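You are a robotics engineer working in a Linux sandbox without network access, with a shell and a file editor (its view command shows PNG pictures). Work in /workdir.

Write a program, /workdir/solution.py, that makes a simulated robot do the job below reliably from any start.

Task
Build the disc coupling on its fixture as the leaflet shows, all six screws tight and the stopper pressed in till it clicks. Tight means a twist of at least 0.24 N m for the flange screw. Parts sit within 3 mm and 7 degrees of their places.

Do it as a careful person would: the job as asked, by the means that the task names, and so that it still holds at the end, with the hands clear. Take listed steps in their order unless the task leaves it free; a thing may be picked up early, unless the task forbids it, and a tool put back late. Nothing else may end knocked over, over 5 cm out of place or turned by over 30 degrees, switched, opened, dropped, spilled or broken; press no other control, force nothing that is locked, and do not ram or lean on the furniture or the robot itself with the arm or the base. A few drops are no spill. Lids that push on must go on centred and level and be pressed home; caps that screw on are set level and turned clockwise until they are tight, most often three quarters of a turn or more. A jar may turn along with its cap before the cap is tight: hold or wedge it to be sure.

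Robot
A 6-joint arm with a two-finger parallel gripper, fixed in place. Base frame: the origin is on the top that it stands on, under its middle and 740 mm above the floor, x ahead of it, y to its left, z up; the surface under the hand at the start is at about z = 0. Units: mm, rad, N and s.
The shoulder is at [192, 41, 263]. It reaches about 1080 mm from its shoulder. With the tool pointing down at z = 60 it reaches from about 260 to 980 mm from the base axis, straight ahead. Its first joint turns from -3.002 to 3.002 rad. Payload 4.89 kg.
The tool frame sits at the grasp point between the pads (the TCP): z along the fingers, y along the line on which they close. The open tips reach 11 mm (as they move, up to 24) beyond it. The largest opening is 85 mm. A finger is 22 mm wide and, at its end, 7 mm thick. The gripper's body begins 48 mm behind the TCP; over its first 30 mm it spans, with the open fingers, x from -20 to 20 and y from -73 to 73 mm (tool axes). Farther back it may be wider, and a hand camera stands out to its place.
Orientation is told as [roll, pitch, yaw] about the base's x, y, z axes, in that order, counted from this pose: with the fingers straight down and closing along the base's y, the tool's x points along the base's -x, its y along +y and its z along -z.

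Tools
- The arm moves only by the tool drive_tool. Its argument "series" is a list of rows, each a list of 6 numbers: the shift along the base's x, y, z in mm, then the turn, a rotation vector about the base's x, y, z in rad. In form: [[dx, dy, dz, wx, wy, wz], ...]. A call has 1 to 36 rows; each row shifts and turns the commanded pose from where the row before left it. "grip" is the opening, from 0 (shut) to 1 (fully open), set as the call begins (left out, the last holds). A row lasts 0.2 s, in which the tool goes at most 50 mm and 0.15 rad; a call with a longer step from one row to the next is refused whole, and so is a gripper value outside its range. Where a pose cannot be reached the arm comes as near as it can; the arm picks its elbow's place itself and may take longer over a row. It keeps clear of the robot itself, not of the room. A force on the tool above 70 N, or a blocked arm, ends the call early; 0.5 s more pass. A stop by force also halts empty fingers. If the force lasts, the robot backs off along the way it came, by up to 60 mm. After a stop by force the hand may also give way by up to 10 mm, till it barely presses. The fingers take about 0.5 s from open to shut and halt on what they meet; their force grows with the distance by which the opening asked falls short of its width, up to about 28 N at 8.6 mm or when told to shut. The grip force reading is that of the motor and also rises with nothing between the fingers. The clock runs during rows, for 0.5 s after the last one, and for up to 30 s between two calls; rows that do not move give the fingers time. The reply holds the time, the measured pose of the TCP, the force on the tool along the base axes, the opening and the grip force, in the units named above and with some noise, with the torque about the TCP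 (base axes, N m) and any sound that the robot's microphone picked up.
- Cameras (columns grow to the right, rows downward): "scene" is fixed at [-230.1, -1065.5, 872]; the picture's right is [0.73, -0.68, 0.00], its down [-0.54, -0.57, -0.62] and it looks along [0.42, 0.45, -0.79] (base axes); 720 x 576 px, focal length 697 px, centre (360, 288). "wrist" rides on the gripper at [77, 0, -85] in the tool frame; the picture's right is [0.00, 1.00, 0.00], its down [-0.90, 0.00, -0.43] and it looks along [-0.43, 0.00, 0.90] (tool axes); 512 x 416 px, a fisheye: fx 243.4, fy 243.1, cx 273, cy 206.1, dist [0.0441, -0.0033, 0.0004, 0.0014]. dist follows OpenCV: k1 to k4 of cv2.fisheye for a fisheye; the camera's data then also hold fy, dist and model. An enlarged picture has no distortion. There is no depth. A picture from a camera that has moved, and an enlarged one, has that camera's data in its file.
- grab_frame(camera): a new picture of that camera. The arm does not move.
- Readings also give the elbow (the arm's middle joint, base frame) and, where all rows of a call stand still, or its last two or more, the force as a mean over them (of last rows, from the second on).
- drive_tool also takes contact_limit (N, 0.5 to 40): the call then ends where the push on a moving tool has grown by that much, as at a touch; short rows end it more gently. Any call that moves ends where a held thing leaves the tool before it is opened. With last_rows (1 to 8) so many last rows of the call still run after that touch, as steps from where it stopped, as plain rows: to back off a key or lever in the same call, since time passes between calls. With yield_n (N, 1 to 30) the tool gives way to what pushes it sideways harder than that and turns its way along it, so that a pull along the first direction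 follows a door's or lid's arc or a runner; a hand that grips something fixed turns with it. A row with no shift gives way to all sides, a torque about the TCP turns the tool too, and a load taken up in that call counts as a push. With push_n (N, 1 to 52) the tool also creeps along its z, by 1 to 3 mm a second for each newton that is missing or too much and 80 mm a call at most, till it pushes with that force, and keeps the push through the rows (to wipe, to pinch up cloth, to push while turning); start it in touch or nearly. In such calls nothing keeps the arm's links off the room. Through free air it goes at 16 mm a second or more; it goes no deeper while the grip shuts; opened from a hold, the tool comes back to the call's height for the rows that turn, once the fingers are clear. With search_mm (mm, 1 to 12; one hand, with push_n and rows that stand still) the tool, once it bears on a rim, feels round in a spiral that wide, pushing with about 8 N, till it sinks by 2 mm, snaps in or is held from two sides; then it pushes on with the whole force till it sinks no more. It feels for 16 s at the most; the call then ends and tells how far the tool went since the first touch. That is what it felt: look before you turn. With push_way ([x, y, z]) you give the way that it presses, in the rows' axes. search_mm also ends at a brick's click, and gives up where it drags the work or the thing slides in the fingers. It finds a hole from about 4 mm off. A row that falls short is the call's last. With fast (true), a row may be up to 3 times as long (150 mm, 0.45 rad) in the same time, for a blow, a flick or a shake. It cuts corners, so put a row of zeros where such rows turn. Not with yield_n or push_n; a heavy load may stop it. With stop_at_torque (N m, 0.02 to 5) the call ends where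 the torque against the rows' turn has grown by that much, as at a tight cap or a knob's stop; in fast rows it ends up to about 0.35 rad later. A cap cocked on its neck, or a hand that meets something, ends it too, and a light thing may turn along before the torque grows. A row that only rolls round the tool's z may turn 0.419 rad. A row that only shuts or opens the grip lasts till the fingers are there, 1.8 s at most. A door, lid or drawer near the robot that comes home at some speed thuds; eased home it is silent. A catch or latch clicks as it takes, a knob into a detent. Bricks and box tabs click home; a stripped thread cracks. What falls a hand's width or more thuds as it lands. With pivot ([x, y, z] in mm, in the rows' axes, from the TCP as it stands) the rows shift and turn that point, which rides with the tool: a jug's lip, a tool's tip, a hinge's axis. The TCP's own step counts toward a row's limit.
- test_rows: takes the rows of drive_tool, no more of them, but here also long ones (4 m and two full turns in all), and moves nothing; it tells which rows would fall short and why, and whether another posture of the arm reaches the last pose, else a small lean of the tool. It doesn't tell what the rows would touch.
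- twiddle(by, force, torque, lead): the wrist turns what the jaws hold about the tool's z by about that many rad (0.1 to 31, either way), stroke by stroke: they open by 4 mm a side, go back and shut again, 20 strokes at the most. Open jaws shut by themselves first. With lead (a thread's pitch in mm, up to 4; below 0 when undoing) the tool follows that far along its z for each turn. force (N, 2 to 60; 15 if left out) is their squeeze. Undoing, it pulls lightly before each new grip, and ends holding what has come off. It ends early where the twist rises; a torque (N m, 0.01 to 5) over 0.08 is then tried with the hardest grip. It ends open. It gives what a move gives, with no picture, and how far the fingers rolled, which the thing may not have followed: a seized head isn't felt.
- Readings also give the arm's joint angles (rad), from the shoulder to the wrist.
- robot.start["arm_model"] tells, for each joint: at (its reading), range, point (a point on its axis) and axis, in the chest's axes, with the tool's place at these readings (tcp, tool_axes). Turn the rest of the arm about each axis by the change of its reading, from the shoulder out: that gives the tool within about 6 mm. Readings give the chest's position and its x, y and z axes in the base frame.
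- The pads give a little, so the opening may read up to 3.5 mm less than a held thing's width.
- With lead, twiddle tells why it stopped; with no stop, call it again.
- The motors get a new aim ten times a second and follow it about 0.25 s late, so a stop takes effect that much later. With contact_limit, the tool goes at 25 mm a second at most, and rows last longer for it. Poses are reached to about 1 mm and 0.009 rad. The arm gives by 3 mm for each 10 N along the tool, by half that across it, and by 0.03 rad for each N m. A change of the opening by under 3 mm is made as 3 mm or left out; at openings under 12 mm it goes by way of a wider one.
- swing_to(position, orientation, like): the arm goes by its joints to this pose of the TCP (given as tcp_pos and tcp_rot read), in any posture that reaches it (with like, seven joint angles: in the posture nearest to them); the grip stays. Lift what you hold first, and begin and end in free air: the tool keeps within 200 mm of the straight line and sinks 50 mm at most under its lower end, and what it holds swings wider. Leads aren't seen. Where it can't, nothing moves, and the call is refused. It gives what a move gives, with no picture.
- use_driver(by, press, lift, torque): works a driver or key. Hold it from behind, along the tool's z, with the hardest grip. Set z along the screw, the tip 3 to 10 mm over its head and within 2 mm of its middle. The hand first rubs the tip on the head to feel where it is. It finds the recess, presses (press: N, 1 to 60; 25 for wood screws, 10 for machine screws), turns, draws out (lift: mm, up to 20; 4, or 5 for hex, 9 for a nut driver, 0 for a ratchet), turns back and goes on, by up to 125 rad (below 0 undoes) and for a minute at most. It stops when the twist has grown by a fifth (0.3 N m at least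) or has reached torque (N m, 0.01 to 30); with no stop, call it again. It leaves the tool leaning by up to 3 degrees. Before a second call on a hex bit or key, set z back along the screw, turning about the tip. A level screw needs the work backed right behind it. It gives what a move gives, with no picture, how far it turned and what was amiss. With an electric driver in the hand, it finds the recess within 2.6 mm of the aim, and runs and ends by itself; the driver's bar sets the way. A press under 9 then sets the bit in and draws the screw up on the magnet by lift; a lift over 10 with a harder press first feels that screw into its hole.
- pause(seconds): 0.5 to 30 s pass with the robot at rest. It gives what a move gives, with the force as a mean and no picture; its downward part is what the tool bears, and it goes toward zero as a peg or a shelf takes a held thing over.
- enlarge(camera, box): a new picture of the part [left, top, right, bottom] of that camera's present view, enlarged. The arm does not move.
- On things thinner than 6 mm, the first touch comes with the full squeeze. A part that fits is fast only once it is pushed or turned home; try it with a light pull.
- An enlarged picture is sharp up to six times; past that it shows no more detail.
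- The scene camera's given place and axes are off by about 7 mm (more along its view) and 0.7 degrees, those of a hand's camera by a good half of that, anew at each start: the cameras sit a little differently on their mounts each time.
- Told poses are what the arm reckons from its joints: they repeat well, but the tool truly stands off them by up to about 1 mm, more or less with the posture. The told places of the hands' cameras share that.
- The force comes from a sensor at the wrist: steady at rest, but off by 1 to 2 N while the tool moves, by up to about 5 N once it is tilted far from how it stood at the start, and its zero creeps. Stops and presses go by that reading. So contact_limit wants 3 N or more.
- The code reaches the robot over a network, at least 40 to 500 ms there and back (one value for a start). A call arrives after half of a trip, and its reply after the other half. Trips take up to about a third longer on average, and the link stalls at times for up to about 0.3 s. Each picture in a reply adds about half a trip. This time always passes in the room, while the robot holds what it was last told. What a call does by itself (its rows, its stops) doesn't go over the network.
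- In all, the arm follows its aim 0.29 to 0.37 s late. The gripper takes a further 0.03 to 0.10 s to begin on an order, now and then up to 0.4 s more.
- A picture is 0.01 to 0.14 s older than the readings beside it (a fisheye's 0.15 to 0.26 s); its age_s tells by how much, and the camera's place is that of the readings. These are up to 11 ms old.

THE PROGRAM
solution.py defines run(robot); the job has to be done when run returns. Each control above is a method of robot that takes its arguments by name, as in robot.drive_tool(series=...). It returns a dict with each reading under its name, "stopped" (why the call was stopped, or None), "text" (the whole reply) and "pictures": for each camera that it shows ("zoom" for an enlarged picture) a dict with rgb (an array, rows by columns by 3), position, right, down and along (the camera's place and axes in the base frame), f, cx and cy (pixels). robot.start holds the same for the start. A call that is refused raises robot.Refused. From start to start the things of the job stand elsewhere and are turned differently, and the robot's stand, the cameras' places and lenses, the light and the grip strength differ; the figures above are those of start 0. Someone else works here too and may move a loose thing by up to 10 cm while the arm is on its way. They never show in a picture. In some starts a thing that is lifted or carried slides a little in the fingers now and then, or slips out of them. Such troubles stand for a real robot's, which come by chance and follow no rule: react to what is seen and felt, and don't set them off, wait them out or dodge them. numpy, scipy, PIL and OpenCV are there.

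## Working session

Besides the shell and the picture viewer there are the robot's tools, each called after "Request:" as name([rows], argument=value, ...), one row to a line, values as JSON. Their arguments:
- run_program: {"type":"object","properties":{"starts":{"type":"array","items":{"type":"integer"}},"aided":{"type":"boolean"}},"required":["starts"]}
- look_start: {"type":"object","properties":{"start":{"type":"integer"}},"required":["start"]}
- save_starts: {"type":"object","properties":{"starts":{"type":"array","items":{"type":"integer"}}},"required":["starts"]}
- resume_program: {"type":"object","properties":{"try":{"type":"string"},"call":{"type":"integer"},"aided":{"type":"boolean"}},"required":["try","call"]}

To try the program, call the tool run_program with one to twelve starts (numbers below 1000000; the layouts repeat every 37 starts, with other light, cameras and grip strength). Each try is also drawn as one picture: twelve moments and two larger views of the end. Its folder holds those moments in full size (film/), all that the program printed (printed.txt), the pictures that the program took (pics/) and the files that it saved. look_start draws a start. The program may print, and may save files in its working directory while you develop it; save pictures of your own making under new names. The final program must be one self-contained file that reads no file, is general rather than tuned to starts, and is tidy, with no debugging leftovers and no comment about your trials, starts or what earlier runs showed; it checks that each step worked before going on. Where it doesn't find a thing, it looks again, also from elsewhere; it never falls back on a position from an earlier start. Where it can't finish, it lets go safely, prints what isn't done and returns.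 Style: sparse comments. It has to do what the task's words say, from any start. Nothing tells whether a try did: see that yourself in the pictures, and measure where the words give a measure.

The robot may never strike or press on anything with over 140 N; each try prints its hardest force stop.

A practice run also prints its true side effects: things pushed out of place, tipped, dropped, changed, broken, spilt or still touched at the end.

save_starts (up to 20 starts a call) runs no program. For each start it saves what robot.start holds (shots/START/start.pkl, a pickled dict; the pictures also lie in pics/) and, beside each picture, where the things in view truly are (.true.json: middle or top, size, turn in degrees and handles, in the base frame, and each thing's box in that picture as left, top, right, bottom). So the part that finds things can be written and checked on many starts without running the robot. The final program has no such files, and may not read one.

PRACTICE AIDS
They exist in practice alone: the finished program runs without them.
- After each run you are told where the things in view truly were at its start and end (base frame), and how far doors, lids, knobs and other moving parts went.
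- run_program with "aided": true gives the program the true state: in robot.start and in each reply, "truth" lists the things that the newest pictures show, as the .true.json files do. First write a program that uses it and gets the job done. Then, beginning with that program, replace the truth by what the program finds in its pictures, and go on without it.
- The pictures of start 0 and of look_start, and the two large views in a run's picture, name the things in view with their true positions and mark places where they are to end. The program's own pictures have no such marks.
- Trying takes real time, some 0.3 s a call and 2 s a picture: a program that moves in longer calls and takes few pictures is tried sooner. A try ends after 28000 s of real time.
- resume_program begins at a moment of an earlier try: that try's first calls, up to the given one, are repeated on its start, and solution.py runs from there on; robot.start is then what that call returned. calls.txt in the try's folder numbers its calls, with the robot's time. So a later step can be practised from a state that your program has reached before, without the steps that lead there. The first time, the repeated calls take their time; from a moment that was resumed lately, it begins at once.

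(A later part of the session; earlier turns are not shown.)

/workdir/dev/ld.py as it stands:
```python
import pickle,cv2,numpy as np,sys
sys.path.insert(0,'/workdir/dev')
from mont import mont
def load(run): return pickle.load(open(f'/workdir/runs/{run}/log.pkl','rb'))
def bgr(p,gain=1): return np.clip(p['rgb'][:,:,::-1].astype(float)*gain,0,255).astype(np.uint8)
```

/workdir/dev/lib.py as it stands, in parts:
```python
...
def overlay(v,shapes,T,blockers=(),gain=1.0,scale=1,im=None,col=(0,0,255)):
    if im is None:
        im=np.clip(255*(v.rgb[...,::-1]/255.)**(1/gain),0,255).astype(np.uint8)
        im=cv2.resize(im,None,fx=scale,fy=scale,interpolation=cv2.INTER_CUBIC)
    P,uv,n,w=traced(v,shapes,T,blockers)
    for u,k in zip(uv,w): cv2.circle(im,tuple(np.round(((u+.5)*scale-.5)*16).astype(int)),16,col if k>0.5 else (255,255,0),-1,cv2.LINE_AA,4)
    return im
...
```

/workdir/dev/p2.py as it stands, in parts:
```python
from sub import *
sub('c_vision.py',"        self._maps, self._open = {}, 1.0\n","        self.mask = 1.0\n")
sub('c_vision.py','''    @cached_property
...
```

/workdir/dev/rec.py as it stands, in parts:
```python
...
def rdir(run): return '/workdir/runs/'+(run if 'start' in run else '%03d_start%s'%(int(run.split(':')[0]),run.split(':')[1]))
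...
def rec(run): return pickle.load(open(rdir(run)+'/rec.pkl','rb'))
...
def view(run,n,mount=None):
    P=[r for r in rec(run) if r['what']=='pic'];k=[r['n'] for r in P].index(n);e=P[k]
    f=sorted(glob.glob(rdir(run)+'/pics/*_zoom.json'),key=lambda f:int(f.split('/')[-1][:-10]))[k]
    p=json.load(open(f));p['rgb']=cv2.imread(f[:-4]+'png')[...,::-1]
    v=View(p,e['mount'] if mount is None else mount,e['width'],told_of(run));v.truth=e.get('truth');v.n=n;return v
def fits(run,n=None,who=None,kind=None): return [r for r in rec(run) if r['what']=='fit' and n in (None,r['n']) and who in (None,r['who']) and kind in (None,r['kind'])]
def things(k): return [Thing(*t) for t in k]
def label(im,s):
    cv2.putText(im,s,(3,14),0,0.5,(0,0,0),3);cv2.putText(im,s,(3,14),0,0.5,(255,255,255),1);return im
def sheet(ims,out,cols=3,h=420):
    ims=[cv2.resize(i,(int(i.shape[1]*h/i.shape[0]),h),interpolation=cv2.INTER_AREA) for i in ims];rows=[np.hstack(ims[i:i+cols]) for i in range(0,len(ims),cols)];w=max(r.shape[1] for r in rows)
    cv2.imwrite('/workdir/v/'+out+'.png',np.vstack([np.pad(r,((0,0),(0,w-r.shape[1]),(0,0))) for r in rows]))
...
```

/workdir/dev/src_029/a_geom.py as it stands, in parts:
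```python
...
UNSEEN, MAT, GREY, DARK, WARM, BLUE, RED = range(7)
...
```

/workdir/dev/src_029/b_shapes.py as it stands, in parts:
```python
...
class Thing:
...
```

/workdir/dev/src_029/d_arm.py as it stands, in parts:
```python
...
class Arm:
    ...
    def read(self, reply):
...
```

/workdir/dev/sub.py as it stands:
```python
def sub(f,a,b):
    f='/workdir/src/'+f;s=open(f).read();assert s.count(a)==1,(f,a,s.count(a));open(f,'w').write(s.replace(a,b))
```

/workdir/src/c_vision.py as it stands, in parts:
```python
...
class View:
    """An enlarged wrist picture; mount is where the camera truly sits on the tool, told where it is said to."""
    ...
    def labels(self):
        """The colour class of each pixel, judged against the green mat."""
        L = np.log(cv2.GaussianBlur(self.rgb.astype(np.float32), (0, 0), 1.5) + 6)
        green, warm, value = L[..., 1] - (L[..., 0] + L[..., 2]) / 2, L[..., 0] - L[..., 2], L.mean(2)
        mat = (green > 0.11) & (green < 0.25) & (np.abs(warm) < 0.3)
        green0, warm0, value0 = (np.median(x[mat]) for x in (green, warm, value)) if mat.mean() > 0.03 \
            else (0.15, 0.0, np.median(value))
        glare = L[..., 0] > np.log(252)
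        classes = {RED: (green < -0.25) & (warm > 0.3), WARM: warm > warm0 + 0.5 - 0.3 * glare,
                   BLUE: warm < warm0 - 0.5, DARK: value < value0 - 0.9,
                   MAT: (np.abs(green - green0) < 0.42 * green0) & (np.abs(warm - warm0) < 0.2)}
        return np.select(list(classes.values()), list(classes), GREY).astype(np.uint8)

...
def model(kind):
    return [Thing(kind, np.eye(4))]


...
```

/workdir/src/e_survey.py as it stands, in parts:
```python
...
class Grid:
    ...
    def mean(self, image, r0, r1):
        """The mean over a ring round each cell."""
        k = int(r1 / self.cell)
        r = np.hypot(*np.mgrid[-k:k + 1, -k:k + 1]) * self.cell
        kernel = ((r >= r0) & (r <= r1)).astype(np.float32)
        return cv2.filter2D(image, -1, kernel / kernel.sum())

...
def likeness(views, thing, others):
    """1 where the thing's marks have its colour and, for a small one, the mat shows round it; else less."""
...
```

```bash
cd /workdir/dev; cat > t91.py <<'E'
from rec import *
import sys
for run in sys.argv[1:]:
    P=[r for r in rec(run) if r['what']=='pic']
    F=sorted(glob.glob(rdir(run)+'/pics/*_zoom.json'),key=lambda f:int(f.split('/')[-1][:-10]))
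    out=[]
    for e,f in list(zip(P,F))[::3]:
        rgb=cv2.imread(f[:-4]+'png')[...,::-1]
        L=np.log(cv2.GaussianBlur(rgb.astype(np.float32),(0,0),1.5)+6)[::4,::4];val=L.mean(2)
        green=L[...,1]-(L[...,0]+L[...,2])/2;warm=L[...,0]-L[...,2]
        m=(green>0.065)&(green<0.3)&(np.abs(warm)<0.3)&(val>3.6)
        m0=(green>0.11)&(green<0.25)&(np.abs(warm)<0.3)
        if m.mean()>0.1: out.append([np.median(green[m]),np.median(warm[m]),np.median(val[m]),m.mean(),m0.mean()])
    out=np.array(out)
    print(run,len(out),'green',np.percentile(out[:,0],[2,25,50,75,98]).round(3),'warm',np.percentile(out[:,1],[2,50,98]).round(2),'val',np.percentile(out[:,2],[2,50,98]).round(2),'ratio',np.percentile(out[:,4]/out[:,3],[2,10,50]).round(2))
E
export OMP_NUM_THREADS=1; python t91.py 30:196 30:188 30:197 30:204 30:207 30:215 > /tmp/a.txt & python t91.py 30:216 30:217 30:218 30:219 30:185 30:208 >/tmp/b.txt; wait; cat /tmp/a.txt /tmp/b.txt; ls /workdir/runs | grep -E "^02[789]"
```

```text
30:196 291 green [0.09  0.101 0.107 0.115 0.123] warm [-0.07 -0.06 -0.05] val [4.45 4.94 5.18] ratio [0.06 0.15 0.42]
30:188 87 green [0.084 0.098 0.111 0.122 0.133] warm [0.02 0.04 0.07] val [4.2  4.64 5.04] ratio [0.05 0.13 0.51]
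30:197 92 green [0.082 0.113 0.125 0.133 0.143] warm [0.08 0.1  0.12] val [4.43 4.8  5.11] ratio [0.17 0.47 0.8 ]
30:204 80 green [0.081 0.11  0.128 0.132 0.148] warm [-0.07 -0.06  0.06] val [4.09 4.58 4.95] ratio [0.17 0.4  0.78]
30:207 89 green [0.074 0.115 0.131 0.144 0.155] warm [0.   0.02 0.12] val [4.16 4.67 5.04] ratio [0.07 0.48 0.83]
30:215 94 green [0.092 0.131 0.151 0.161 0.171] warm [0.05 0.07 0.1 ] val [4.23 4.61 5.04] ratio [0.4  0.57 0.92]
30:216 82 green [0.079 0.112 0.128 0.142 0.152] warm [0.1  0.12 0.22] val [4.12 4.63 5.05] ratio [0.04 0.41 0.8 ]
30:217 86 green [0.099 0.127 0.137 0.147 0.159] warm [0.11 0.13 0.17] val [4.41 4.76 4.99] ratio [0.49 0.73 0.86]
30:218 89 green [0.08  0.116 0.128 0.138 0.151] warm [0.04 0.05 0.09] val [3.94 4.7  5.  ] ratio [0.18 0.42 0.78]
30:219 79 green [0.093 0.107 0.123 0.135 0.149] warm [0.   0.02 0.08] val [3.99 4.69 4.98] ratio [0.1  0.32 0.82]
30:185 86 green [0.078 0.118 0.128 0.14  0.158] warm [0.04 0.05 0.15] val [4.29 4.84 5.18] ratio [0.04 0.27 0.82]
30:208 79 green [0.092 0.115 0.127 0.137 0.151] warm [-0.03 -0.02  0.04] val [4.09 4.7  5.  ] ratio [0.22 0.53 0.77]
027_start112
027_start113
027_start114
027_start115
027_start116
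027_start117
027_start118
027_start119
027_start121
027_start122
027_start123
027_start125
028_start126
028_start127
028_start128
028_start129
028_start130
028_start132
028_start133
028_start134
028_start135
028_start136
028_start137
028_start139
029_start141
029_start142
029_start143
029_start144
029_start145
029_start148
029_start151
029_start155
029_start159
029_start160
029_start167
029_start170
```

```bash
cd /workdir/dev; python lg.py 30:196 575 900 -v "take_stock\)|^#|key_fit" | cut -c1-150 | head -70; grep -n "banned" ../src/f_plan.py
```

```text
(hunted) screw 0.46 [-0.29 -0.62 2.16] [0.004 0.012 -0.009]
(hunted) screw 0.00 [0 0 0] [0 0 0]
(hunted) screw 0.00 [-0.18 -0.38 -1.98] [-0.004 -0.013 -0.054]
(hunted) screw 0.00 [0 0 0] [0 0 0]
(hunted) screw 0.00 [0 0 0] [0 0 0]
(hunted) screw 0.35 [-0.83 -1.12 0.71] [-0.109 0.003 -0.004]
(hunted) screw 0.37 [-0.84 -0.76 1.03] [-0.095 0 -0.002]
(hunted) screw 0.40 [-1.02 -1.28 0.79] [-0.12 0.006 -0.003]
(hunted) screw 0.20 [-0.45 -0.14 0.66] [0.006 -0.029 0]
(hunted) screw 0.16 [0.3 -0.42 0.78] [0.081 -0.002 0.006]
(hunted) screw 0.35 [-0.11 0.41 1.81] [0.043 0.104 -0.016]
(hunted) screw 0.40 [-0.07 0.39 -0.01] [0.132 -0.068 0.037]
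(hunted) screw 0.37 [-1.21 0.6 1] [0.04 0.054 -0.006]
(hunted) screw 0.41 [-0.98 0.36 -0.38] [0.157 -0.003 0.04]
(hunted) screw 0.39 [-0.75 0.1 -0.72] [0.155 0.002 0.033]
(find_perched) screw 0.09 [0.38 -0.47 0.4] [0.005 0.005 0]
(hunted) screw 0.55 [0.24 0.05 -2.11] [0.021 -0.049 0]
(hunted) screw 0.53 [0.52 1.56 -1.73] [0.066 -0.029 0.007]
(hunted) screw 0.51 [0.11 0.36 -4.24] [0.031 -0.028 0.003]
(hunted) screw 0.49 [-0.16 0.13 -2.36] [0 -0.042 -0.002]
(hunted) screw 0.49 [-0.02 -0.26 -3.14] [-0.004 -0.001 0]
(hunted) screw 0.47 [-0.17 -0.7 0.18] [0.02 0.045 0]
(hunted) screw 0.46 [-0.24 -0.31 -0.08] [0.024 0.057 0.001]
(hunted) screw 0.48 [-0.11 -0.13 -0.91] [0.018 0.041 0]
(hunted) screw 0.44 [0.83 -0.27 -0.32] [0.008 0.018 0]
(hunted) screw 0.44 [-0.35 -0.8 3.1] [-0.012 0.007 0]
(hunted) screw 0.45 [-0.69 0.24 0.4] [0.044 0.045 -0.02]
(hunted) screw 0.48 [0.29 0.11 -1.45] [-0.001 0.039 0]
(hunted) screw 0.48 [0.29 0.17 -2.02] [-0.011 0.036 0.004]
(hunted) screw 0.45 [-0.68 0.24 0.99] [0.035 0.057 -0.015]
(hunted) screw 0.45 [0.01 -0.16 -2.83] [0.029 0.019 -0.011]
(hunted) screw 0.00 [0 0 0] [0 0 0]
(hunted) screw 0.37 [-0.97 0.93 -1.22] [-0.072 0.017 0.028]
(hunted) screw 0.36 [-0.52 0.13 2.25] [-0.004 0.007 0]
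(hunted) screw 0.39 [-0.07 0.76 2.62] [-0.04 0.085 -0.001]
(hunted) screw 0.36 [-0.39 0.45 -2.97] [-0.017 -0.067 0.021]
(hunted) screw 0.42 [-0.35 1.15 -2.11] [-0.005 -0.009 0.004]
(hunted) screw 0.30 [1.03 -2.08 -0.58] [0.146 0.076 -0.034]
(hunted) screw 0.28 [1.96 -2.58 -0.64] [0.124 0.113 -0.069]
(hunted) screw 0.00 [1.92 -4.47 -0.98] [0.155 0.067 -0.05]
(hunted) screw 0.16 [0.45 -1.31 -1] [0.046 0.022 -0.015]
(hunted) screw 0.25 [0.94 -1.27 -1.01] [0.032 0.018 -0.014]
(hunted) screw 0.41 [-0.17 1.23 -2.39] [0.036 -0.025 0.004]
(hunted) screw 0.41 [-0.18 0.88 -2.56] [0.043 -0.071 0.012]
(hunted) screw 0.41 [0.23 1.09 -1.29] [0.039 -0.059 0.01]
(hunted) screw 0.42 [0.01 0.81 -0.84] [0.035 -0.073 0.012]
(hunted) screw 0.41 [-0.18 1.22 -0.26] [0.032 -0.03 0.005]
(hunted) screw 0.45 [-0.08 1.81 -4.49] [0.043 0.115 -0.033]
(hunted) screw 0.46 [-0.09 1.82 -4.23] [0.04 0.114 -0.032]
(hunted) screw 0.48 [-0.91 0.32 0.39] [0.007 -0.035 -0.009]
(hunted) screw 0.42 [-0.92 -0.35 -3.84] [0.1 0.044 -0.016]
(hunted) screw 0.40 [-1.2 1.08 -2.79] [0.004 0.028 -0.012]
(find_perched) screw 0.09 [0.38 -0.47 0.4] [0.005 0.005 0]
(hunted) screw 0.52 [-0.51 -0.29 -0.49] [0.024 0.064 0.007]
(hunted) screw 0.48 [1.07 1.51 -0.66] [0 -0.041 -0.008]
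(hunted) screw 0.47 [-1.54 -0.79 0.5] [-0.018 0.141 -0.026]
(hunted) screw 0.50 [-1.35 -0.3 0.78] [0.011 0.096 0.001]
(hunted) screw 0.53 [2.26 1.12 2.02] [0.075 -0.178 0.019]
(hunted) screw 0.67 [0.67 -0.35 -0.59] [-0.053 0.037 -0.001]
(hunted) screw 0.70 [-0.04 -0.33 0.33] [-0.036 0.043 0]
(hunted) screw 0.67 [0.9 -0.24 -1.13] [-0.056 -0.049 -0.019]
(hunted) screw 0.67 [0.75 -0.27 -1.46] [-0.053 0.028 -0.005]
(hunted) screw 0.64 [-0.1 0.73 -1.64] [-0.045 0.006 -0.017]
(hunted) screw 0.56 [0.18 0.12 2.15] [0.07 -0.022 0.026]
(hunted) screw 0.68 [1.18 0.21 -5.72] [-0.014 0.017 -0.001]
(hunted) screw 0.62 [0.51 0.21 -4.32] [-0.057 -0.041 -0.028]
(hunted) screw 0.67 [1.35 0.47 -6.07] [-0.06 0.076 -0.006]
(hunted) screw 0.60 [0.55 0.38 -5.53] [-0.052 0.003 -0.018]
(hunted) screw 0.77 [0.4 0.76 -0.22] [-0.034 0.011 0.007]
(hunted) screw 0.65 [0.9 0.09 0.23] [0.008 -0.038 0.012]
153:        self.grid, self.things, self.banned, self.daring = grid, things, [], 0.0
200:        cost += 12.0 * sum(norm(gap(T, tool) * [1, 1, 1, 40, 40, 40]) < 14 for T in self.banned)
```

```bash
cd /workdir; cat src/f_plan.py
```

```text
# ---------------------------------------------------------------- planning

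BLOCKED = 100.0
TURNS = np.arange(24) * TAU / 24

# For each kind: its width in the jaws and their opening, the grasp's place on its axis,
# the least and the greatest depth of that place in the pads, and how far the tips may sink below it.
GRASPS = {'thick hub': (36.0, 60.0, 21.5, 0.0, 6.0, 6.0), 'thin hub': (36.0, 60.0, 21.5, 0.0, 6.0, 6.0),
          'disc': (82.8, 85.1, 7.0, 0.0, 3.0, 3.0), 'bush': (19.0, 34.0, 7.5, 0.0, 3.0, 3.0),
          'stopper': (26.0, 42.0, 12.5, 0.0, 3.0, 3.0), 'screw': (18.0, 32.0, 0.75, 3.5, 5.0, 9.0)}
TIP_HEIGHT = 1.4

Grip = namedtuple('Grip', 'tool width opening cost')
Plan = namedtuple('Plan', 'cost thing grip', defaults=(BLOCKED, None, None))


def upright_tool(point, yaw):
    return frame(point, turn(UP * yaw) @ DOWN)


def lean_of(tool):
    return angle(tool[:3, 2], -UP)


def lean_cost(lean):
    return 10 * lean ** 2 + 6 * lean


def grip_at(point, closing, lean, width, opening, least, most, sink, floor=0.0):
    """The hand closes along a line through the point and leans about that line, its lowest corner kept up."""
    z = turn(closing * lean) @ unit(closing * closing[2] - UP)
    x = np.cross(closing, z)
    sink = min(sink, point[2] - floor * (floor > 3) - TIP_HEIGHT - abs(closing[2]) * (opening / 2 + 6.6))
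    inset = np.clip((sink + least * z[2]) / max(abs(x[2]), 1e-3), 3.5, 11)
    depth = np.clip((sink - inset * abs(x[2])) / -z[2], 0.7 * least, most)
    tool = frame(point + x * np.sign(x[2]) * (11 - inset) - z * (tip_reach(width) - depth),
                 np.column_stack([x, closing, z]))
    oblique = max(0.8 - unit(carry(tool, MOUNT[:3, 3]) - point)[2], 0)
    return Grip(tool, width, opening, lean_cost(lean_of(tool)) + 8 * oblique + 25 * abs(closing[2]))


def tip_shows(hold):
    """True if the camera sees past the handle to the tip of a key that is held like this."""
    eye = carry(inv(hold), MOUNT[:3, 3])
    return not SHAPES['key'].hides((3.1 * unit(eye * [1, 1, 0]) + UP * 4)[None], eye, 0.0)[0]


def key_grips(key):
    """By the handle's sides, the leans counted from straight behind; if it lies, also in any other way."""
    (ends, y, z), found = key.T[:3, :3].T, []
    holds = [(0, KEY_GRIP, y, 0, (16.0, 34.0, 12.0, 28.5 if z[2] > 0.8 else 17.0, 40.0))]
    if abs(z[2]) < 0.9:
        holds += [(0, along, unit(np.cross(UP, z)), 24 - 0.2 * along - sink, (6.4, 20.0, 3.0, 8.0, sink))
                  for along in (20, 38, 52) for sink in (4.5, 8.0)]
        holds += [(x, KEY_GRIP, z, 12, (19.8, 32.0, 3.0, 9.0, 5.5)) for x in (22, -22)]
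        holds.append((0, KEY_GRIP, ends, 40, (72.0, 85.1, 6.0, 10.0, 40.0)))
    for x, along, closing, extra, sizes in holds:
        for way in (closing, -closing) if abs(closing[2]) < 0.72 else ():
            down = unit(way * way[2] - UP)
            leans = np.arctan2(np.cross(z, down) @ way, -z @ down) + np.arange(-30, 31) * 0.113
            for lean in leans[np.abs(leans) < 1.15]:
                grip = grip_at(carry(key.T, [x, 0, along]), way, lean, *sizes)
                if not extra or key.distance(carry(grip.tool, hand_cloud(round(grip.opening))[0])).min() > 3:
                    found.append(grip._replace(cost=grip.cost + extra + 15 * (not tip_shows(inv(grip.tool) @ key.T))))
    return sorted(found, key=lambda grip: grip.cost)


def grips(thing, makeshift=False):
    """All ways to take hold of a thing, the plainest first; makeshift ones serve only to move it aside."""
    if thing.kind == 'key':
        return key_grips(thing)
    if thing.kind in WIDE and tilt_of(thing.T) > 0.02:
        level = Thing(thing.kind, flat(0, 0))
        found = [grip._replace(tool=thing.T @ grip.tool) for grip in grips(level, makeshift)]
        return sorted((g._replace(cost=g.cost + 12 * abs(g.tool[2, 1])) for g in found), key=lambda grip: grip.cost)
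    width, opening, along, least, most, sink = GRASPS[thing.kind]
    point, axis = carry(thing.T, UP * along), thing.T[:3, 2]
    ways, leans, floor = [heading(a) for a in TURNS], np.arange(-6, 7) * 0.17, 0.0
    on_side = thing.kind in LYING and abs(axis[2]) < 0.8
    if thing.kind == 'disc':
        ways = [heading(yaw_of(thing.T) + TAU / 4 + a) for a in TURNS[::4]]
    elif on_side:
        across, leans = unit(np.cross(UP, axis)), np.arange(-10, 11) * 0.113
        ways = [side * turn(axis * roll) @ across for side in (1, -1) for roll in (0, 0.11, -0.11)]
        least, sink, floor = max(least, 1.5), 9.0, point[2] - width / 2

    def family(extra, point, ways, *sizes, leans=leans):
        found = [grip_at(point, way, lean, *sizes) for way in ways for lean in leans]
        return [grip._replace(cost=grip.cost + extra) for grip in found]
    found = family(0, point, ways, width, opening, least, most, sink, floor)
    if thing.kind in LYING:
        found += family(6, point, ways, width, width + 6, least, most, sink, floor)
    if makeshift and thing.kind in LYING and not on_side:
        between = [heading(a + TAU / 48) for a in TURNS]
        found += family(4, point, ways + between, width, width + 9, least, most, sink, leans=(0.6, 0.76, 0.93, 1.1))
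        if thing.kind == 'screw':
            found += family(12, carry(thing.T, UP * 5.5), ways, 13.0, 24.0, 1.0, 3.0, 3.5)
    if makeshift and thing.kind == 'screw' and on_side:
        aslant = [turn(axis * roll) @ way for way in ways[::3] for roll in (0.2, -0.2, 0.3, -0.3)]
        found += family(6, point, aslant, width, width + 6, 2.5, most, sink, floor)
        floor = min(floor, carry(thing.T, -UP * SHANK)[2] - 3)
        for along in (-15, -21):
            by_shank = family(10, carry(thing.T, UP * along), ways[::3], 7.6, 17.0, 2.0, 3.5, 4.5, floor)
            found += [grip for grip in by_shank if grip.tool[:3, 2] @ axis > -0.17]
        if 0 < axis[2] < 0.35:
            ends = [side * unit(axis * [1, 1, 0]) for side in (1, -1)]
            found += family(12, thing.middle - UP, ends, 35.3, 50.0, 1.0, 4.0, 9.0, floor)
    if makeshift and thing.kind in LYING:
        steep = [grip for grip in found if abs(grip.tool[2, 0]) < 0.36]
        found += [grip._replace(tool=shifted(grip.tool, x * np.cross(grip.tool[:3, 1], UP)), cost=grip.cost + 5)
                  for grip in steep for x in (-6.5, 6.5)]
    return sorted(found, key=lambda grip: grip.cost)


def either_way(thing):
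    """A thing's pose and, for a lying bush, the same with its ends changed."""
    return [thing.T] + [thing.T @ frame(UP * 16, DOWN)] * (thing.kind == 'bush' and tilt_of(thing.T) > 0.6)


def release_width(width):
    return min(width + 11, 85.1)


@lru_cache(None)
def body_cloud(kind):
    shape = SHAPES[kind]
    lines = [np.linspace(a, b, 2 + int((b - a) / 14)) for a, b in zip(shape.lo, shape.hi)]
    P = np.stack(np.meshgrid(*lines), -1).reshape(-1, 3)
    return P[shape.distance(P) < 8]


def within_reach(T):
    """The pose itself or, if it is too far out, the nearest towards the arm's base."""
    inward = unit((FIRST_AXIS - T[:3, 3]) * [1, 1, 0])
    return next((P for P in (shifted(T, inward * d) for d in range(0, 200, 8)) if reachable(P)), T)


def way_up(T, level, shun_mast):
    """Corners from a pose up to a level; near the mast the arm may swing away from it as it rises."""
    tops = [shifted(T, UP * d) for d in np.linspace(max(level - T[2, 3], 0), 0, 8)]
    found = solve_arm(tops[0])
    if not shun_mast or found is None or found[0][0] > -1.82:
        return [within_reach(tops[0])]
    return [next((P for P in tops if reachable(P)), T), swung(tops[0], -1.8 - found[0][0])]


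class Room:
    """The things that are known, and a map of heights for all else."""

    def __init__(self, grid, height, things):
        self.grid, self.things, self.banned, self.daring = grid, things, [], 0.0
        self.leaflet = find_leaflet(height, grid)
        height[grid.footprint(self.leaflet, 20, np.arange(0, 260, 20.0))] = 0
        front = np.flatnonzero((height == 0).sum(0) > 20).max()
        height[:, front - 3:] = 0
        self.height = height
        self.update()

    def update(self):
        for thing in self.things:
            self.height[self.grid.footprint(thing, 10 + 0.45 * thing.corners[:, 2].max())] = 0
        height = np.maximum(self.height, 140 * ndimage.binary_opening(self.height > 0, np.ones((6, 6))))
        self.maps = np.dstack([ndimage.distance_transform_edt(height <= z) * self.grid.cell
                               for z in np.r_[0, LEVELS[:-1]]]).astype(np.float32)

    def unknown(self, P):
        """How far each point is from all that the map holds."""
        i, j = np.clip(self.grid.cell_of(P).round().astype(int), 0, self.grid.n - 1).T
        return np.hypot(self.maps[j, i], np.maximum(P[:, 2:] - LEVELS, 0)).min(1)

    def crowding(self, P, rooms, skip=(), floor=0.0):
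        """A cost for how near the points come to anything: BLOCKED or more if they lack their room."""
        low = (P[:, 2] - rooms).min() - floor
        spares = [max((self.unknown(P) - rooms).min() - 6, -5)] + [low] * int(low < 0)
        lo, hi = (P - rooms[:, None]).min(0), (P + rooms[:, None]).max(0)
        for thing in [*self.things, self.leaflet]:
            middle, reach = thing.middle, thing.shape.radius + 6
            if thing not in skip and (middle > lo - reach).all() and (middle < hi + reach).all():
                near = ((P - middle) ** 2).sum(1) < (rooms + reach) ** 2
                if near.any():
                    spares.append((thing.distance(P[near]) - rooms[near]).min())
        spares = np.array(spares)
        return float((0.15 * np.clip(6 - spares, 0, 6) ** 2 + (spares < 0) * (BLOCKED - 10 * spares)).sum())

    def robot_cloud(self, tool, width, joints):
        P, rooms = hand_cloud(round(width))
        links = np.vstack([np.linspace(joints[0], joints[1], 6), joints[2:]])
        return np.vstack([carry(tool, P), links]), np.r_[rooms, np.full(len(links), 60.0)]

    def pose_cost(self, tool, widths, skip, rise, give=0.0):
        """What it costs to stand at a pose that is entered from above, and the last joint's angle there."""
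        found, top = solve_arm(tool), shifted(tool, UP * rise)
        if found is None or not allowed(found[0]) or not reachable(top) or abs(found[0][5]) > 2.85:
            return 3 * BLOCKED, 0.0
        if found[0][0] < -1.8 and not reachable(shifted(tool, UP * (rise + 60))):
            return 3 * BLOCKED, 0.0
        cost = 6.0 * (not reachable(shifted(top, 14 * unit((tool[:3, 3] - FIRST_AXIS) * [1, 1, 0]))))
        cost += 12.0 * sum(norm(gap(T, tool) * [1, 1, 1, 40, 40, 40]) < 14 for T in self.banned)
        for width in widths:
            if cost < BLOCKED:
                P, rooms = self.robot_cloud(tool, width, found[1])
                cost += self.crowding(P, rooms - give - self.daring, skip)
        return cost, found[0][5]

    def grip_cost(self, thing, grip, skip=(), give=0.0):
        widths = grip.width, grip.opening
        cost, roll = self.pose_cost(grip.tool, widths, (thing, *skip), hover_of(thing.kind) + 8, give)
        return cost + grip.cost, roll

    def can_grip(self, thing, skip=()):
        return any(self.grip_cost(thing, grip, skip)[0] < BLOCKED for grip in grips(thing, True))

    def dragging(self, thing):
        """The best pose for the shut finger tips on top of a thing and the way to draw it, or None."""
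        P = carry(thing.T, thing.shape.edges[:, :3])
        crown, best, choices = P[P[:, 2] > P[:, 2].max() - 0.4].mean(0), (BLOCKED / 2, None), []
        others = [t for t in self.things if t is not thing] + [self.leaflet]
        for way in map(heading, TURNS):
            ahead = crown * [1, 1, 0] + UP * 6 + way * np.array([[18], [45], [70]])
            clear = np.min([self.unknown(ahead), *(t.distance(ahead) for t in others)], axis=0).clip(None, 40).mean()
            jam = max(0.0, *(-t.distance(P + way * 10).min() for t in others))
            for a, lean in product(TURNS[::2], (0, 0.25, -0.25, 0.55, -0.55)):
                tool = upright_tool(crown, azimuth(way) + a) @ frame([0, 0, 0], turn([0, lean, 0]))
                tool = tool @ frame([11 * np.sign(lean), 0, -tip_reach(0)])
                tool = shifted(tool, -way * (3 if lean else 3 + 4 * abs(np.cos(a))))
                choices.append((5 * jam - 2 * clear + 8 * abs(np.sin(a)) + 20 * abs(lean) ** 0.5, tool, way * 24))
        for cost, tool, way in sorted(choices, key=lambda choice: choice[0]):
            if cost < best[0]:
                more = max(self.pose_cost(T, (0,), (thing,), 40)[0] for T in (tool, shifted(tool, way)))
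                best = min(best, (cost + more + BLOCKED * (more >= BLOCKED), (tool, way)), key=lambda choice: choice[0])
        return best[1]

    def placing(self, thing, hold, width, targets, roll, memory, bound=BLOCKED, give=0.0):
        """The best target for a thing held like this, as (cost, pose); low targets are preferred."""
        best = (bound, None)
        for T in targets:
            if thing.kind in LYING and abs(T[2, 2]) < 0.8:
                T = rolled(T, azimuth(-T[2]) - azimuth(hold[2]))
            tool = T @ inv(hold)
            cost = lean_cost(lean_of(tool)) + 0.5 * max(T[2, 3] - targets[0][2, 3], 0) * (thing.kind != 'key')
            if cost < best[0]:
                name = (tool[:3] * [30, 30, 30, 1.5]).round().astype(int).tobytes()
                if name not in memory:
                    memory[name] = self.pose_cost(tool, (width, release_width(width)), (thing,), 48, give)
                cost += memory[name][0] + 0.25 * abs(memory[name][1] - roll)
                best = min(best, (cost, T), key=lambda choice: choice[0])
        return best

    def plan(self, things, targets, roll, skip=(), makeshift=False):
        """The best way to bring one of these things to one of the targets; its thing is None if there is none."""
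        best, memory, choices = Plan(), {}, []
        ups = np.array([T[2, :3] for T in targets])
        for thing, thing.T in [(t, T) for t in things for T in either_way(t)]:
            bound = BLOCKED
            for grip in grips(thing, makeshift):
                back = -grip.tool[:3, 2] @ thing.T[:3, :3]
                around = np.hypot(*ups.T[:2]) * norm(back[:2]) if thing.kind in LYING else ups[:, :2] @ back[:2]
                turned = np.arccos(np.clip((around + ups[:, 2] * back[2]).max(), -1, 1))
                least = lean_cost(turned)
                if turned < (1.2 if makeshift else 0.95) and grip.cost + least < bound:
                    cost, grip_roll = self.grip_cost(thing, grip, skip)
                    cost += 0.25 * abs(grip_roll - roll)
                    bound = min(bound, cost + least + 25)
                    choices.append((cost + least, cost, grip_roll, thing, thing.T, grip))
        for least, cost, grip_roll, thing, T, grip in sorted(choices, key=lambda choice: choice[0]):
            if least < best.cost:
                hold = inv(grip.tool) @ T
                more, target = self.placing(thing, hold, grip.width, targets, grip_roll, memory, best.cost - cost)
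                if target is not None:
                    best, thing.T = Plan(cost + more, thing, grip), T
        return best

    def handy(self, thing, poses, targets, count):
        """Those of the poses from which the thing could best go on to one of the targets."""
        was, rated = thing.T, []
        for thing.T in poses:
            rated.append((self.plan([thing], targets, 0.0).cost, thing.T))
        thing.T = was
        return [T for cost, T in sorted(rated, key=lambda r: r[0])[:count] if cost < BLOCKED]

    def free_spots(self, thing, count):
        """Open places on the table, in easy reach and apart from each other."""
        P = self.grid.points[::4, ::4].reshape(-1, 3)
        far = np.linalg.norm((P - FIRST_AXIS)[:, :2], axis=1)
        P = P[(far > 520) & (far < 750) & (self.height[::4, ::4].ravel() == 0)]
        P = P[np.abs(carry(inv(self.things[0].T), P)[:, :2]).max(1) < 270]
        clear = np.min([self.unknown(P)] + [t.distance(P + UP * 6) - 30 * (t.shape.radius > 75)
                                            for t in [*self.things, self.leaflet] if t is not thing], axis=0)
        worth = np.minimum(clear, 75 + thing.shape.radius) - 0.03 * np.linalg.norm(P - thing.middle, axis=1)
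        spots, least = [], 12 + (46 if thing.kind in WIDE else thing.shape.radius)
        for k in np.argsort(-worth):
            if len(spots) < count and clear[k] > least and all(norm(P[k] - p) > 70 for p in spots):
                spots.append(P[k])
        return spots

    def way_cost(self, corners, width, load, hold, bound):
        cargo = carry(hold, body_cloud(load.kind)) if load else np.zeros((0, 3))
        poses = corners[:1] + [T for a, b in zip(corners, corners[1:]) for T in steps_between(a, b, 24, 0.2)]
        worst = 0.0
        for T in poses:
            found = solve_arm(T)
            if found is None or not allowed(found[0]):
                worst = max(worst, 1.5 * BLOCKED)
            if found is not None:
                P, rooms = self.robot_cloud(T, width, found[1])
                worst = max(worst, self.crowding(np.vstack([P, carry(T, cargo)]),
                                                 np.r_[rooms, np.zeros(len(cargo))] + 10, (load,), 26))
            if worst >= bound:
                break
        return worst

    def route(self, start, goal, width, load=None, hold=None):
        """Corners of the lowest way that is clear: up, across and down, perhaps by way of an upright pose."""
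        best = (np.inf, None)
        for level, detour in [(z, None) for z in (0, 70, 90, 110, 135, 165, 200)] + \
                [(z, k) for z in (100, 135, 200, 260, 340) for k in range(4)]:
            up, down = (way_up(T, level, detour is not None) for T in (start, goal))
            a, b = up[-1], down[-1]
            middle = 0.3 * (a[:3, 3] + b[:3, 3]) + 0.4 * (self.things[0].middle * [1, 1, 0] + UP * max(level, a[2, 3]))
            righted = [within_reach(frame(middle, swing(T[:3, 2], -UP) @ T[:3, :3])) for T in (a, b)]
            corners = up + ([], righted[:1], righted[1:], righted)[detour or 0] + down[::-1]
            best = min(best, (self.way_cost(corners, width, load, hold, best[0]), corners), key=lambda way: way[0])
            if best[0] < BLOCKED:
                break
        return best[1] + [goal]


def hover_of(kind):
    return 55.0 if kind == 'key' else 38.0
```

```bash
cd /workdir/dev; python lg.py 30:196 575 1500 -v "take_stock\)|^#|key_fit|hunted|find_perched|found key" | cut -c1-150 | head -60
```

```text
< look_about None
> fetch screw [72]
> take <screw [223.7 -724.4 8.6] y165.2 z[-0.946 0.249 0.209]> <grip lean52 w18/32 c14>
(fit_part) screw 0.23 [-0.37 -0.07 -0.02] [0 0 0.002]
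< take !! the screw is not where it was
< fetch !! the screw is not where it was
> look_about [232.83 -726.84 6.56]
found screw 0.40 [223.8 -724.9 8.6] y165.1 z[-0.945 0.252 0.209]
(fit_part) screw 0.71 [-0.26 -0.19 -0.02] [0 0 -0.005]
(fit_part) screw 0.92 [-0.07 0.46 -0.03] [0 0 0.004]
< look_about None
> fetch screw [72]
> set_aside <screw [210.4 -649.3 10] y-7.2 z[-0.343 -0.057 0.938]> [72]
< set_aside False
> drag <screw [210.4 -649.3 10] y-7.2 z[-0.343 -0.057 0.938]>
< drag False
< fetch !! the hand cannot get at the screw
> look_about [213.67 -648.79 0.99]
found screw 0.40 [223.9 -724.8 8.6] y165.1 z[-0.945 0.251 0.209]
(fit_part) screw 0.70 [-0.47 -0.47 -0.01] [0 0 -0.008]
(fit_part) screw 0.93 [-0.25 0.26 -0.03] [0 0 0.003]
< look_about None
> fetch screw [72]
> set_aside <screw [228.4 -571.2 73.1] y-167.9 z[0.339 0.196 -0.92]> [72]
> take <screw [228.4 -571.2 73.1] y-167.9 z[0.339 0.196 -0.92]> <grip lean10 w18/32 c6>
(fit_part) screw 0.16 [-0.86 -0.34 -0.3] [-0.02 0.048 0.042]
< take !! the fingers missed the screw
< set_aside !! the fingers missed the screw
< fetch !! the fingers missed the screw
> look_about [225.29 -573.94 83.58]
found screw 0.40 [224.5 -724.8 8.5] y165.3 z[-0.946 0.249 0.209]
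(fit_part) screw 0.74 [-0.7 -0.42 -0.01] [0 0 -0.008]
(fit_part) screw 0.93 [-0.52 0.2 -0.03] [0 0 0]
< look_about None
> fetch screw [72]
> set_aside <screw [228.5 -570.8 71] y164.8 z[-0.087 0.017 -0.996]> [72]
< set_aside False
> drag <screw [228.5 -570.8 71] y164.8 z[-0.087 0.017 -0.996]>
> look_about [229.36 -570.96 80.65]
found screw 0.38 [223.7 -724.6 8.6] y165.0 z[-0.945 0.252 0.209]
(fit_part) screw 0.75 [-0.18 -0.35 -0.02] [0 0 -0.004]
(fit_part) screw 0.93 [0.19 0.24 -0.03] [0 0 0.005]
< look_about None
< drag True
< fetch False
> fetch screw [72]
> take <screw [223.9 -724.4 8.6] y165.3 z[-0.946 0.248 0.209]> <grip lean52 w18/32 c14>
(fit_part) screw 0.23 [-0.54 -0.31 -0.02] [0 0 0.002]
< take !! the screw is not where it was
< fetch !! the screw is not where it was
> look_about [233.06 -726.77 6.57]
found screw 0.44 [254.4 -603.9 7.9] y-178.8 z[-0.082 0.048 -0.995]
(fit_part) screw 0.05 [-3.06 3.31 0] [0.006 0.01 -0.001]
(fit_part) screw 0.00 [-5.8 4.83 0] [0 0 0]
< look_about None
> fetch screw [72]
> set_aside <screw [210.1 -647.6 17] y-178.8 z[-0.111 -0.485 -0.867]> [72]
< set_aside False
> drag <screw [210.1 -647.6 17] y-178.8 z[-0.111 -0.485 -0.867]>
< drag False
```

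```bash
cd /workdir/dev; cp -r ../src src_030; cat lib.py | head -30; cat tap.py | head -120
```

```text
import sys,glob;sys.path.insert(0,'/workdir/dev')
from ld import *
exec(''.join(open(f).read() for f in sorted(glob.glob('/workdir/src/*.py'))))
np.set_printoptions(precision=3,suppress=True,linewidth=170)
CAL=np.array([-1.0805,-0.1731,5.0831,0.0046,0,-0.0053]);M0=MOUNT@frame(CAL[:3],turn(CAL[3:]))
def overlay(v,shapes,T,blockers=(),gain=1.0,scale=1,im=None,col=(0,0,255)):
    if im is None:
        im=np.clip(255*(v.rgb[...,::-1]/255.)**(1/gain),0,255).astype(np.uint8)
        im=cv2.resize(im,None,fx=scale,fy=scale,interpolation=cv2.INTER_CUBIC)
    P,uv,n,w=traced(v,shapes,T,blockers)
    for u,k in zip(uv,w): cv2.circle(im,tuple(np.round(((u+.5)*scale-.5)*16).astype(int)),16,col if k>0.5 else (255,255,0),-1,cv2.LINE_AA,4)
    return im
def pp(T): return '%s yaw%.1f z%s'%(np.round(T[:3,3],2),np.degrees(yaw_of(T)),np.round(T[:3,2],3))
def tool(r): return frame(r['tcp_pos'],Rotation.from_euler('xyz',r['tcp_rot']).as_matrix()@DOWN)
import json,time
def truth(s): return json.load(open(f'/workdir/shots/{s%37}/pics/000_scene.true.json'))['things']
def hitpoint(s):
    p=pickle.load(open(f'/workdir/shots/{s}/start.pkl','rb'))['pictures']['scene'];return p['position']-np.array(p['along'])*p['position'][2]/p['along'][2]
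NAMES={'thick lobed hub':'thick hub','thin lobed hub':'thin hub','flex disc':'disc','spacer bush':'bush','flange screw':'screw','bore stopper':'stopper'}
def why(room,tool,widths,skip,rise=46):
    f=solve_arm(tool)
    if f is None or not allowed(f[0]) or not reachable(shifted(tool,UP*rise)) or abs(f[0][5])>2.85: return 'reach'
    o={}
    for w in widths:
        P,r=room.robot_cloud(tool,w,f[1]);d={'table':P[:,2]-r,'unknown':room.unknown(P)-r-6}
        for i,t in enumerate(room.things+[room.leaflet]):
            if t not in skip: d['%s%d'%(t.kind,i)]=t.distance(P)-r
        for k,v in d.items():
            if v.min()<0: o[k]='%.1f@%s'%(v.min(),carry(inv(tool),P[v.argmin()]).round())
    return o


# ================================================================ development logging
import pickle, time, sys, traceback
np.set_printoptions(precision=2, suppress=True, linewidth=200)
LOGF = open('log.txt', 'w'); REC = []; JOB = []; TAP = []
def L(*a): print(*a, file=LOGF, flush=True)
def pp(T): return '%s y%.1f z%s' % (np.round(T[:3, 3], 1), np.degrees(yaw_of(T)), np.round(T[:3, 2], 3).tolist())
def who(skip=2):
    f, names = sys._getframe(skip), []
    while f is not None and f.f_code.co_name != 'build':
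        n = f.f_code.co_name
        if n not in ('run', 'follow', 'persist', 'step', '<lambda>', '<listcomp>', 'wrapped', 'zoom', 'enlarge', 'call'): names.append(n)
        f = f.f_back
    return '>'.join(names[:4][::-1])
class Tap:
    def __init__(s, robot): s.r = robot; s.start = robot.start; s.Refused = robot.Refused; s.n = 0; s.truth = None; s.t = 0; s.cpu = time.process_time(); s.t0 = time.time()
    def __getattr__(s, name):
        def call(**k):
            cpu = time.process_time() - s.cpu; t = time.time(); s.n += 1
            try: r = getattr(s.r, name)(**k)
            except s.Refused as e:
                L('#%d REFUSED' % s.n, who(), name, k, e); s.n -= 1; raise
            s.cpu = time.process_time(); s.t = r.get('time', s.t)
            if r.get('truth') and r.get('pictures'): s.truth = r['truth']
            opts = ' '.join('%s=%s' % (a, len(v) if a == 'series' else '%.2f' % v if isinstance(v, float) else v) for a, v in k.items())
            if 'tcp_pos' in r:
                extra = [l for l in r['text'].split('\n') if not l.startswith(('time', 'tcp_', 'contact_force', 'torque', 'width', 'gripper_f', 'joint', 'elbow', 'chest', 'mean force'))]
                L('#%d t%.0f %s [%s] %s j6 %.2f F%s T%s w%.1f g%.0f cpu%.1f dt%.1f %s' % (s.n, s.t, who(), opts, r['tcp_pos'], r['joint angles'][-1], r.get('mean force', r['contact_force']), r['torque'], r['width'], r['gripper_force'], cpu, time.time() - t, ' | '.join(extra)))
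                REC.append(dict(what='move', n=s.n, args=k, reply={a: v for a, v in r.items() if a not in ('pictures', 'text', 'truth')}))
            else:
                L('#%d %s pic cpu%.1f' % (s.n, who(), cpu))
                REC.append(dict(what='pic', n=s.n, who=who(), width=JOB[0].arm.width if JOB else 85.1, mount=JOB[0].arm.mount if JOB else None, truth=r.get('truth')))
            return r
        return call
TRUE_NAMES = {'thick hub': 'thick lobed hub', 'thin hub': 'thin lobed hub', 'disc': 'flex disc', 'bush': 'spacer bush', 'screw': 'flange screw', 'stopper': 'bore stopper'}
def versus(thing):
    c = [t for t in TAP[0].truth or [] if t['name'] == TRUE_NAMES.get(thing.kind)]
    if not c: return ''
    t = min(c, key=lambda t: norm(thing.middle - t['centre']))
    return 'err%s tilt%s' % (np.round(thing.middle - t['centre'], 1), t['tilt'])
def kept(things): return [(t.kind, t.T.copy()) for t in things if t.kind in SHAPES]
def state():
    j = JOB[0]
    return dict(things=kept(j.things), built=[j.things.index(t) for t in j.built if t in j.things], mount=j.arm.mount, held=j.things.index(j.held) if j.held in j.things else None,
                hold=j.hold, grip=j.grip and tuple(j.grip), aim=j.arm.aim, key_yaw=j.key_yaw, n=TAP[0].n)
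def dump(): pickle.dump(REC, open('rec.pkl', 'wb'))
_refine, _fitted, _heights = refine, fitted, heights_seen
def refine(views, shapes, T, loose, blockers=(), *a, **k):
    r = _refine(views, shapes, T, loose, blockers, *a, **k); name = sys._getframe(1).f_code.co_name
    if name == 'held_part': name = 'check_hold'
    if name not in ('fitted', 'key_fit'):
        L('    refine(%s) %s score %.2f moved %s %s %s' % (name, shapes[0].kind, r[1], np.round(gap(T, r[0])[:3], 2), np.round(gap(T, r[0])[3:], 3).tolist(), versus(Thing(shapes[0].kind, r[0]))))
        REC.append(dict(what='fit', who=name, n=TAP[0].n, kind=shapes[0].kind, T0=T, T=r[0], score=r[1], others=kept(blockers), loose=loose))
    return r
def fitted(views, kind, poses, reach, others, loose, *a, **k):
    r = _fitted(views, kind, poses, reach, others, loose, *a, **k); name = sys._getframe(1).f_code.co_name
    if name in ('fit_part', 'take_stock') or TAP[0].n and name not in ('best_rest', 'find'):
        T = poses[len(poses) // 2]
        L('    fitted(%s) %s score %.2f moved %s %s %s' % (name, kind, r[0], np.round(gap(T, r[1].T)[:3], 2), np.round(gap(T, r[1].T)[3:], 3).tolist(), versus(r[1])))
        REC.append(dict(what='fit', who=name, n=TAP[0].n, kind=kind, T0=T, T=r[1].T, score=r[0], others=kept(others), loose=loose))
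    return r
_key_fit = key_fit
def key_fit(views, T, along, spread, others, *a):
    r = _key_fit(views, T, along, spread, others, *a); name = sys._getframe(1).f_code.co_name
    if name == 'held_key': name = 'check_hold'
    if name in ('fit_key', 'check_hold'):
        if name == 'fit_key': L('    key_fit %.2f %s' % (r[0], pp(r[1].T)))
        else: L('    key_fit %.2f' % r[0])
        REC.append(dict(what='fit', who=name, n=TAP[0].n, kind='key', T0=T, T=r[1].T, score=r[0], others=kept(others), loose=spread))
    return r
_find = find
def find(kind, *a, **k):
    r = _find(kind, *a, **k)
    for score, t in r: L('    found %s %.2f %s %s' % (kind, score, pp(t.T), versus(t)))
    return r
def heights_seen(*a):
    H = _heights(*a); REC.append(dict(what='heights', H=H.astype(np.int16))); return H
def describe(v):
    if isinstance(v, Thing): return '<%s %s>' % (v.kind, pp(v.T))
    if isinstance(v, Grip): return '<grip lean%.0f w%.0f/%.0f c%.0f>' % (np.degrees(lean_of(v.tool)), v.width, v.opening, v.cost)
    if isinstance(v, np.ndarray): return pp(v) if v.shape == (4, 4) else str(v)
    if isinstance(v, (list, tuple)): return '[%d]' % len(v)
    return '%.2f' % v if isinstance(v, float) else '' if callable(v) else str(v)
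def trace(name):
    f = getattr(Job, name)
    def wrapped(self, *a, **k):
        L('  > %s %s' % (name, ' '.join(describe(v) for v in a)))
        if name in ('persist', 'fetch', 'stroke', 'set_aside', 'look_about', 'move_key'): REC.append(dict(state(), what='state', who=name)); dump()
        try: r = f(self, *a, **k)
        except (Mishap, Trouble) as e:
            L('  < %s !! %s' % (name, e)); raise
        L('  < %s %s%s' % (name, describe(r), ' hold ' + pp(self.hold) if name in ('take', 'check_hold') else ''))
        return r
    setattr(Job, name, wrapped)
for _n in ('persist fetch take insert lower confirm set_down set_aside look_about check_hold stroke run_down wrench draw_key press move_key stow_key stands_upright drag').split():
    if hasattr(Job, _n): trace(_n)
_init = Job.__init__
def _job_init(self, robot): _init(self, robot); JOB.append(self)
Job.__init__ = _job_init
_run = run
def run(robot):
    TAP.append(Tap(robot))
    try: _run(TAP[0])
    except Exception: L(traceback.format_exc()); print(traceback.format_exc()[-700:])
    finally:
        if JOB: REC.append(dict(state(), what='state', who='end'))
        dump(); print('calls %d, robot %.0f s, real %.0f s' % (TAP[0].n, TAP[0].t, time.time() - TAP[0].t0))
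```

```bash
cd /workdir/dev; cat > p7.py <<'E'
from sub import *
sub('c_vision.py','''        green0, warm0, value0 = (np.median(x[mat]) for x in (green, warm, value)) if mat.mean() > 0.03 \\
            else (0.15, 0.0, np.median(value))
''','''        green0, warm0 = (np.median(green[mat]), np.median(warm[mat])) if mat.mean() > 0.03 else (0.15, 0.0)
        mat = (np.abs(green - green0) < 0.42 * green0) & (np.abs(warm - warm0) < 0.2)
        value0 = np.median(value[mat] if mat.mean() > 0.03 else value)
''')
sub('c_vision.py','''                   BLUE: warm < warm0 - 0.5, DARK: value < value0 - 0.9,
                   MAT: (np.abs(green - green0) < 0.42 * green0) & (np.abs(warm - warm0) < 0.2)}''','''                   BLUE: warm < warm0 - 0.5, DARK: value < value0 - 0.9, MAT: mat}''')
E
python p7.py
cat > t92.py <<'E'
from rec import *
import sys
new=View.labels.func
ns=dict(globals());exec(open('/workdir/dev/src_030/c_vision.py').read(),ns);old=ns['View'].labels.func
rows=[]
for run in sys.argv[1:]:
    pics={r['n'] for r in rec(run) if r['what']=='pic' and 'look' in r['who'].split('>')[-1:][0]}
    for f in fits(run,who='fit_part'):
        if f['n'] not in pics: continue
        v=view(run,f['n']);t=Thing(f['kind'],f['T']);o=things(f['others'])
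        v.__dict__['labels']=old(v);a=likeness([v],t,o)
        v.__dict__['labels']=new(v);b=likeness([v],t,o)
        rows.append((f['kind'],a,b,f['score']))
        if abs(a-b)>0.08 or b<0.75: print(run,f['n'],f['kind'],'old %.2f new %.2f score %.2f'%(a,b,f['score']),flush=True)
    rec.cache_clear()
for k in sorted({r[0] for r in rows}):
    x=np.array([r[1:] for r in rows if r[0]==k]);print(k,len(x),np.percentile(x[:,0],[2,10,50]).round(2),np.percentile(x[:,1],[2,10,50]).round(2),'score',np.percentile(x[:,2],[2,10,50]).round(2))
E
export OMP_NUM_THREADS=1; python t92.py 30:196 30:188 30:197 30:204 30:207 30:215 28:126 28:127 28:128 28:129 28:130 28:132 > /tmp/a.txt & python t92.py 30:216 30:217 30:218 30:219 30:185 30:208 28:134 28:135 28:136 28:137 28:139 >/tmp/b.txt; wait; cat /tmp/a.txt /tmp/b.txt
```

```text
30:196 515 screw old 0.30 new 1.00 score 0.15
30:196 556 screw old 0.38 new 1.00 score 0.20
30:196 630 screw old 0.34 new 1.00 score 0.23
30:196 776 screw old 0.37 new 0.37 score 0.16
30:196 932 screw old 0.34 new 1.00 score 0.23
30:197 807 stopper old 0.12 new 0.12 score 0.01
30:204 498 screw old 0.77 new 0.88 score 0.61
30:204 516 screw old 0.63 new 0.90 score 0.45
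28:126 64 thick hub old 0.17 new 0.17 score 0.02
28:127 115 bush old 0.15 new 0.15 score 0.02
28:128 557 screw old 0.53 new 0.53 score 0.33
28:128 584 screw old 0.70 new 0.70 score 0.42
28:130 550 screw old 0.71 new 0.64 score 0.59
28:132 81 bush old 0.15 new 0.15 score 0.02
bush 77 [0.59 1.   1.  ] [0.59 1.   1.  ] score [0.32 0.75 0.87]
disc 13 [1. 1. 1.] [1. 1. 1.] score [0.78 0.83 0.87]
holder 45 [1. 1. 1.] [1. 1. 1.] score [0.69 0.75 0.85]
rack 83 [1. 1. 1.] [1. 1. 1.] score [0.84 0.86 0.95]
screw 104 [0.34 0.77 1.  ] [0.64 0.9  1.  ] score [0.16 0.59 0.77]
stopper 11 [0.29 1.   1.  ] [0.29 1.   1.  ] score [0.18 0.84 0.87]
thick hub 13 [0.37 1.   1.  ] [0.37 1.   1.  ] score [0.2  0.79 0.88]
thin hub 12 [1. 1. 1.] [1. 1. 1.] score [0.88 0.88 0.89]
30:216 416 bush old 0.16 new 0.16 score 0.02
30:218 111 bush old 0.16 new 0.16 score 0.02
30:218 561 screw old 0.51 new 0.47 score 0.36
30:219 172 screw old 0.71 new 0.71 score 0.76
28:134 150 screw old 0.81 new 0.99 score 0.66
28:134 505 screw old 0.78 new 0.90 score 0.53
28:139 163 screw old 0.77 new 0.52 score 0.64
bush 69 [0.46 1.   1.  ] [0.46 1.   1.  ] score [0.28 0.8  0.87]
disc 11 [1. 1. 1.] [1. 1. 1.] score [0.83 0.83 0.86]
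holder 54 [1. 1. 1.] [1. 1. 1.] score [0.71 0.74 0.83]
rack 46 [1. 1. 1.] [1. 1. 1.] score [0.84 0.88 0.95]
screw 84 [0.75 0.83 1.  ] [0.65 0.89 1.  ] score [0.52 0.61 0.77]
stopper 11 [1. 1. 1.] [1. 1. 1.] score [0.84 0.84 0.86]
thick hub 11 [1. 1. 1.] [1. 1. 1.] score [0.86 0.88 0.92]
thin hub 13 [1. 1. 1.] [1. 1. 1.] score [0.88 0.88 0.9 ]
```

```bash
cd /workdir/dev; cat > t93.py <<'E'
from rec import *
ims=[]
pal=np.array([[0,0,0],[0,160,0],[170,170,170],[60,0,60],[0,140,255],[255,80,0],[0,0,255]],np.uint8)
for run,n in (('28:139',163),('30:218',561),('28:128',557),('30:219',172)):
    v=view(run,n);f=fits(run,n)[-1]
    ims+=[label(overlay(v,model('screw'),f['T'],things(f['others']),gain=1.2),'%s %d'%(run,n)),pal[v.labels]]
sheet(ims,'o',4,300)
E
python t93.py
```

```text
(no output)
```

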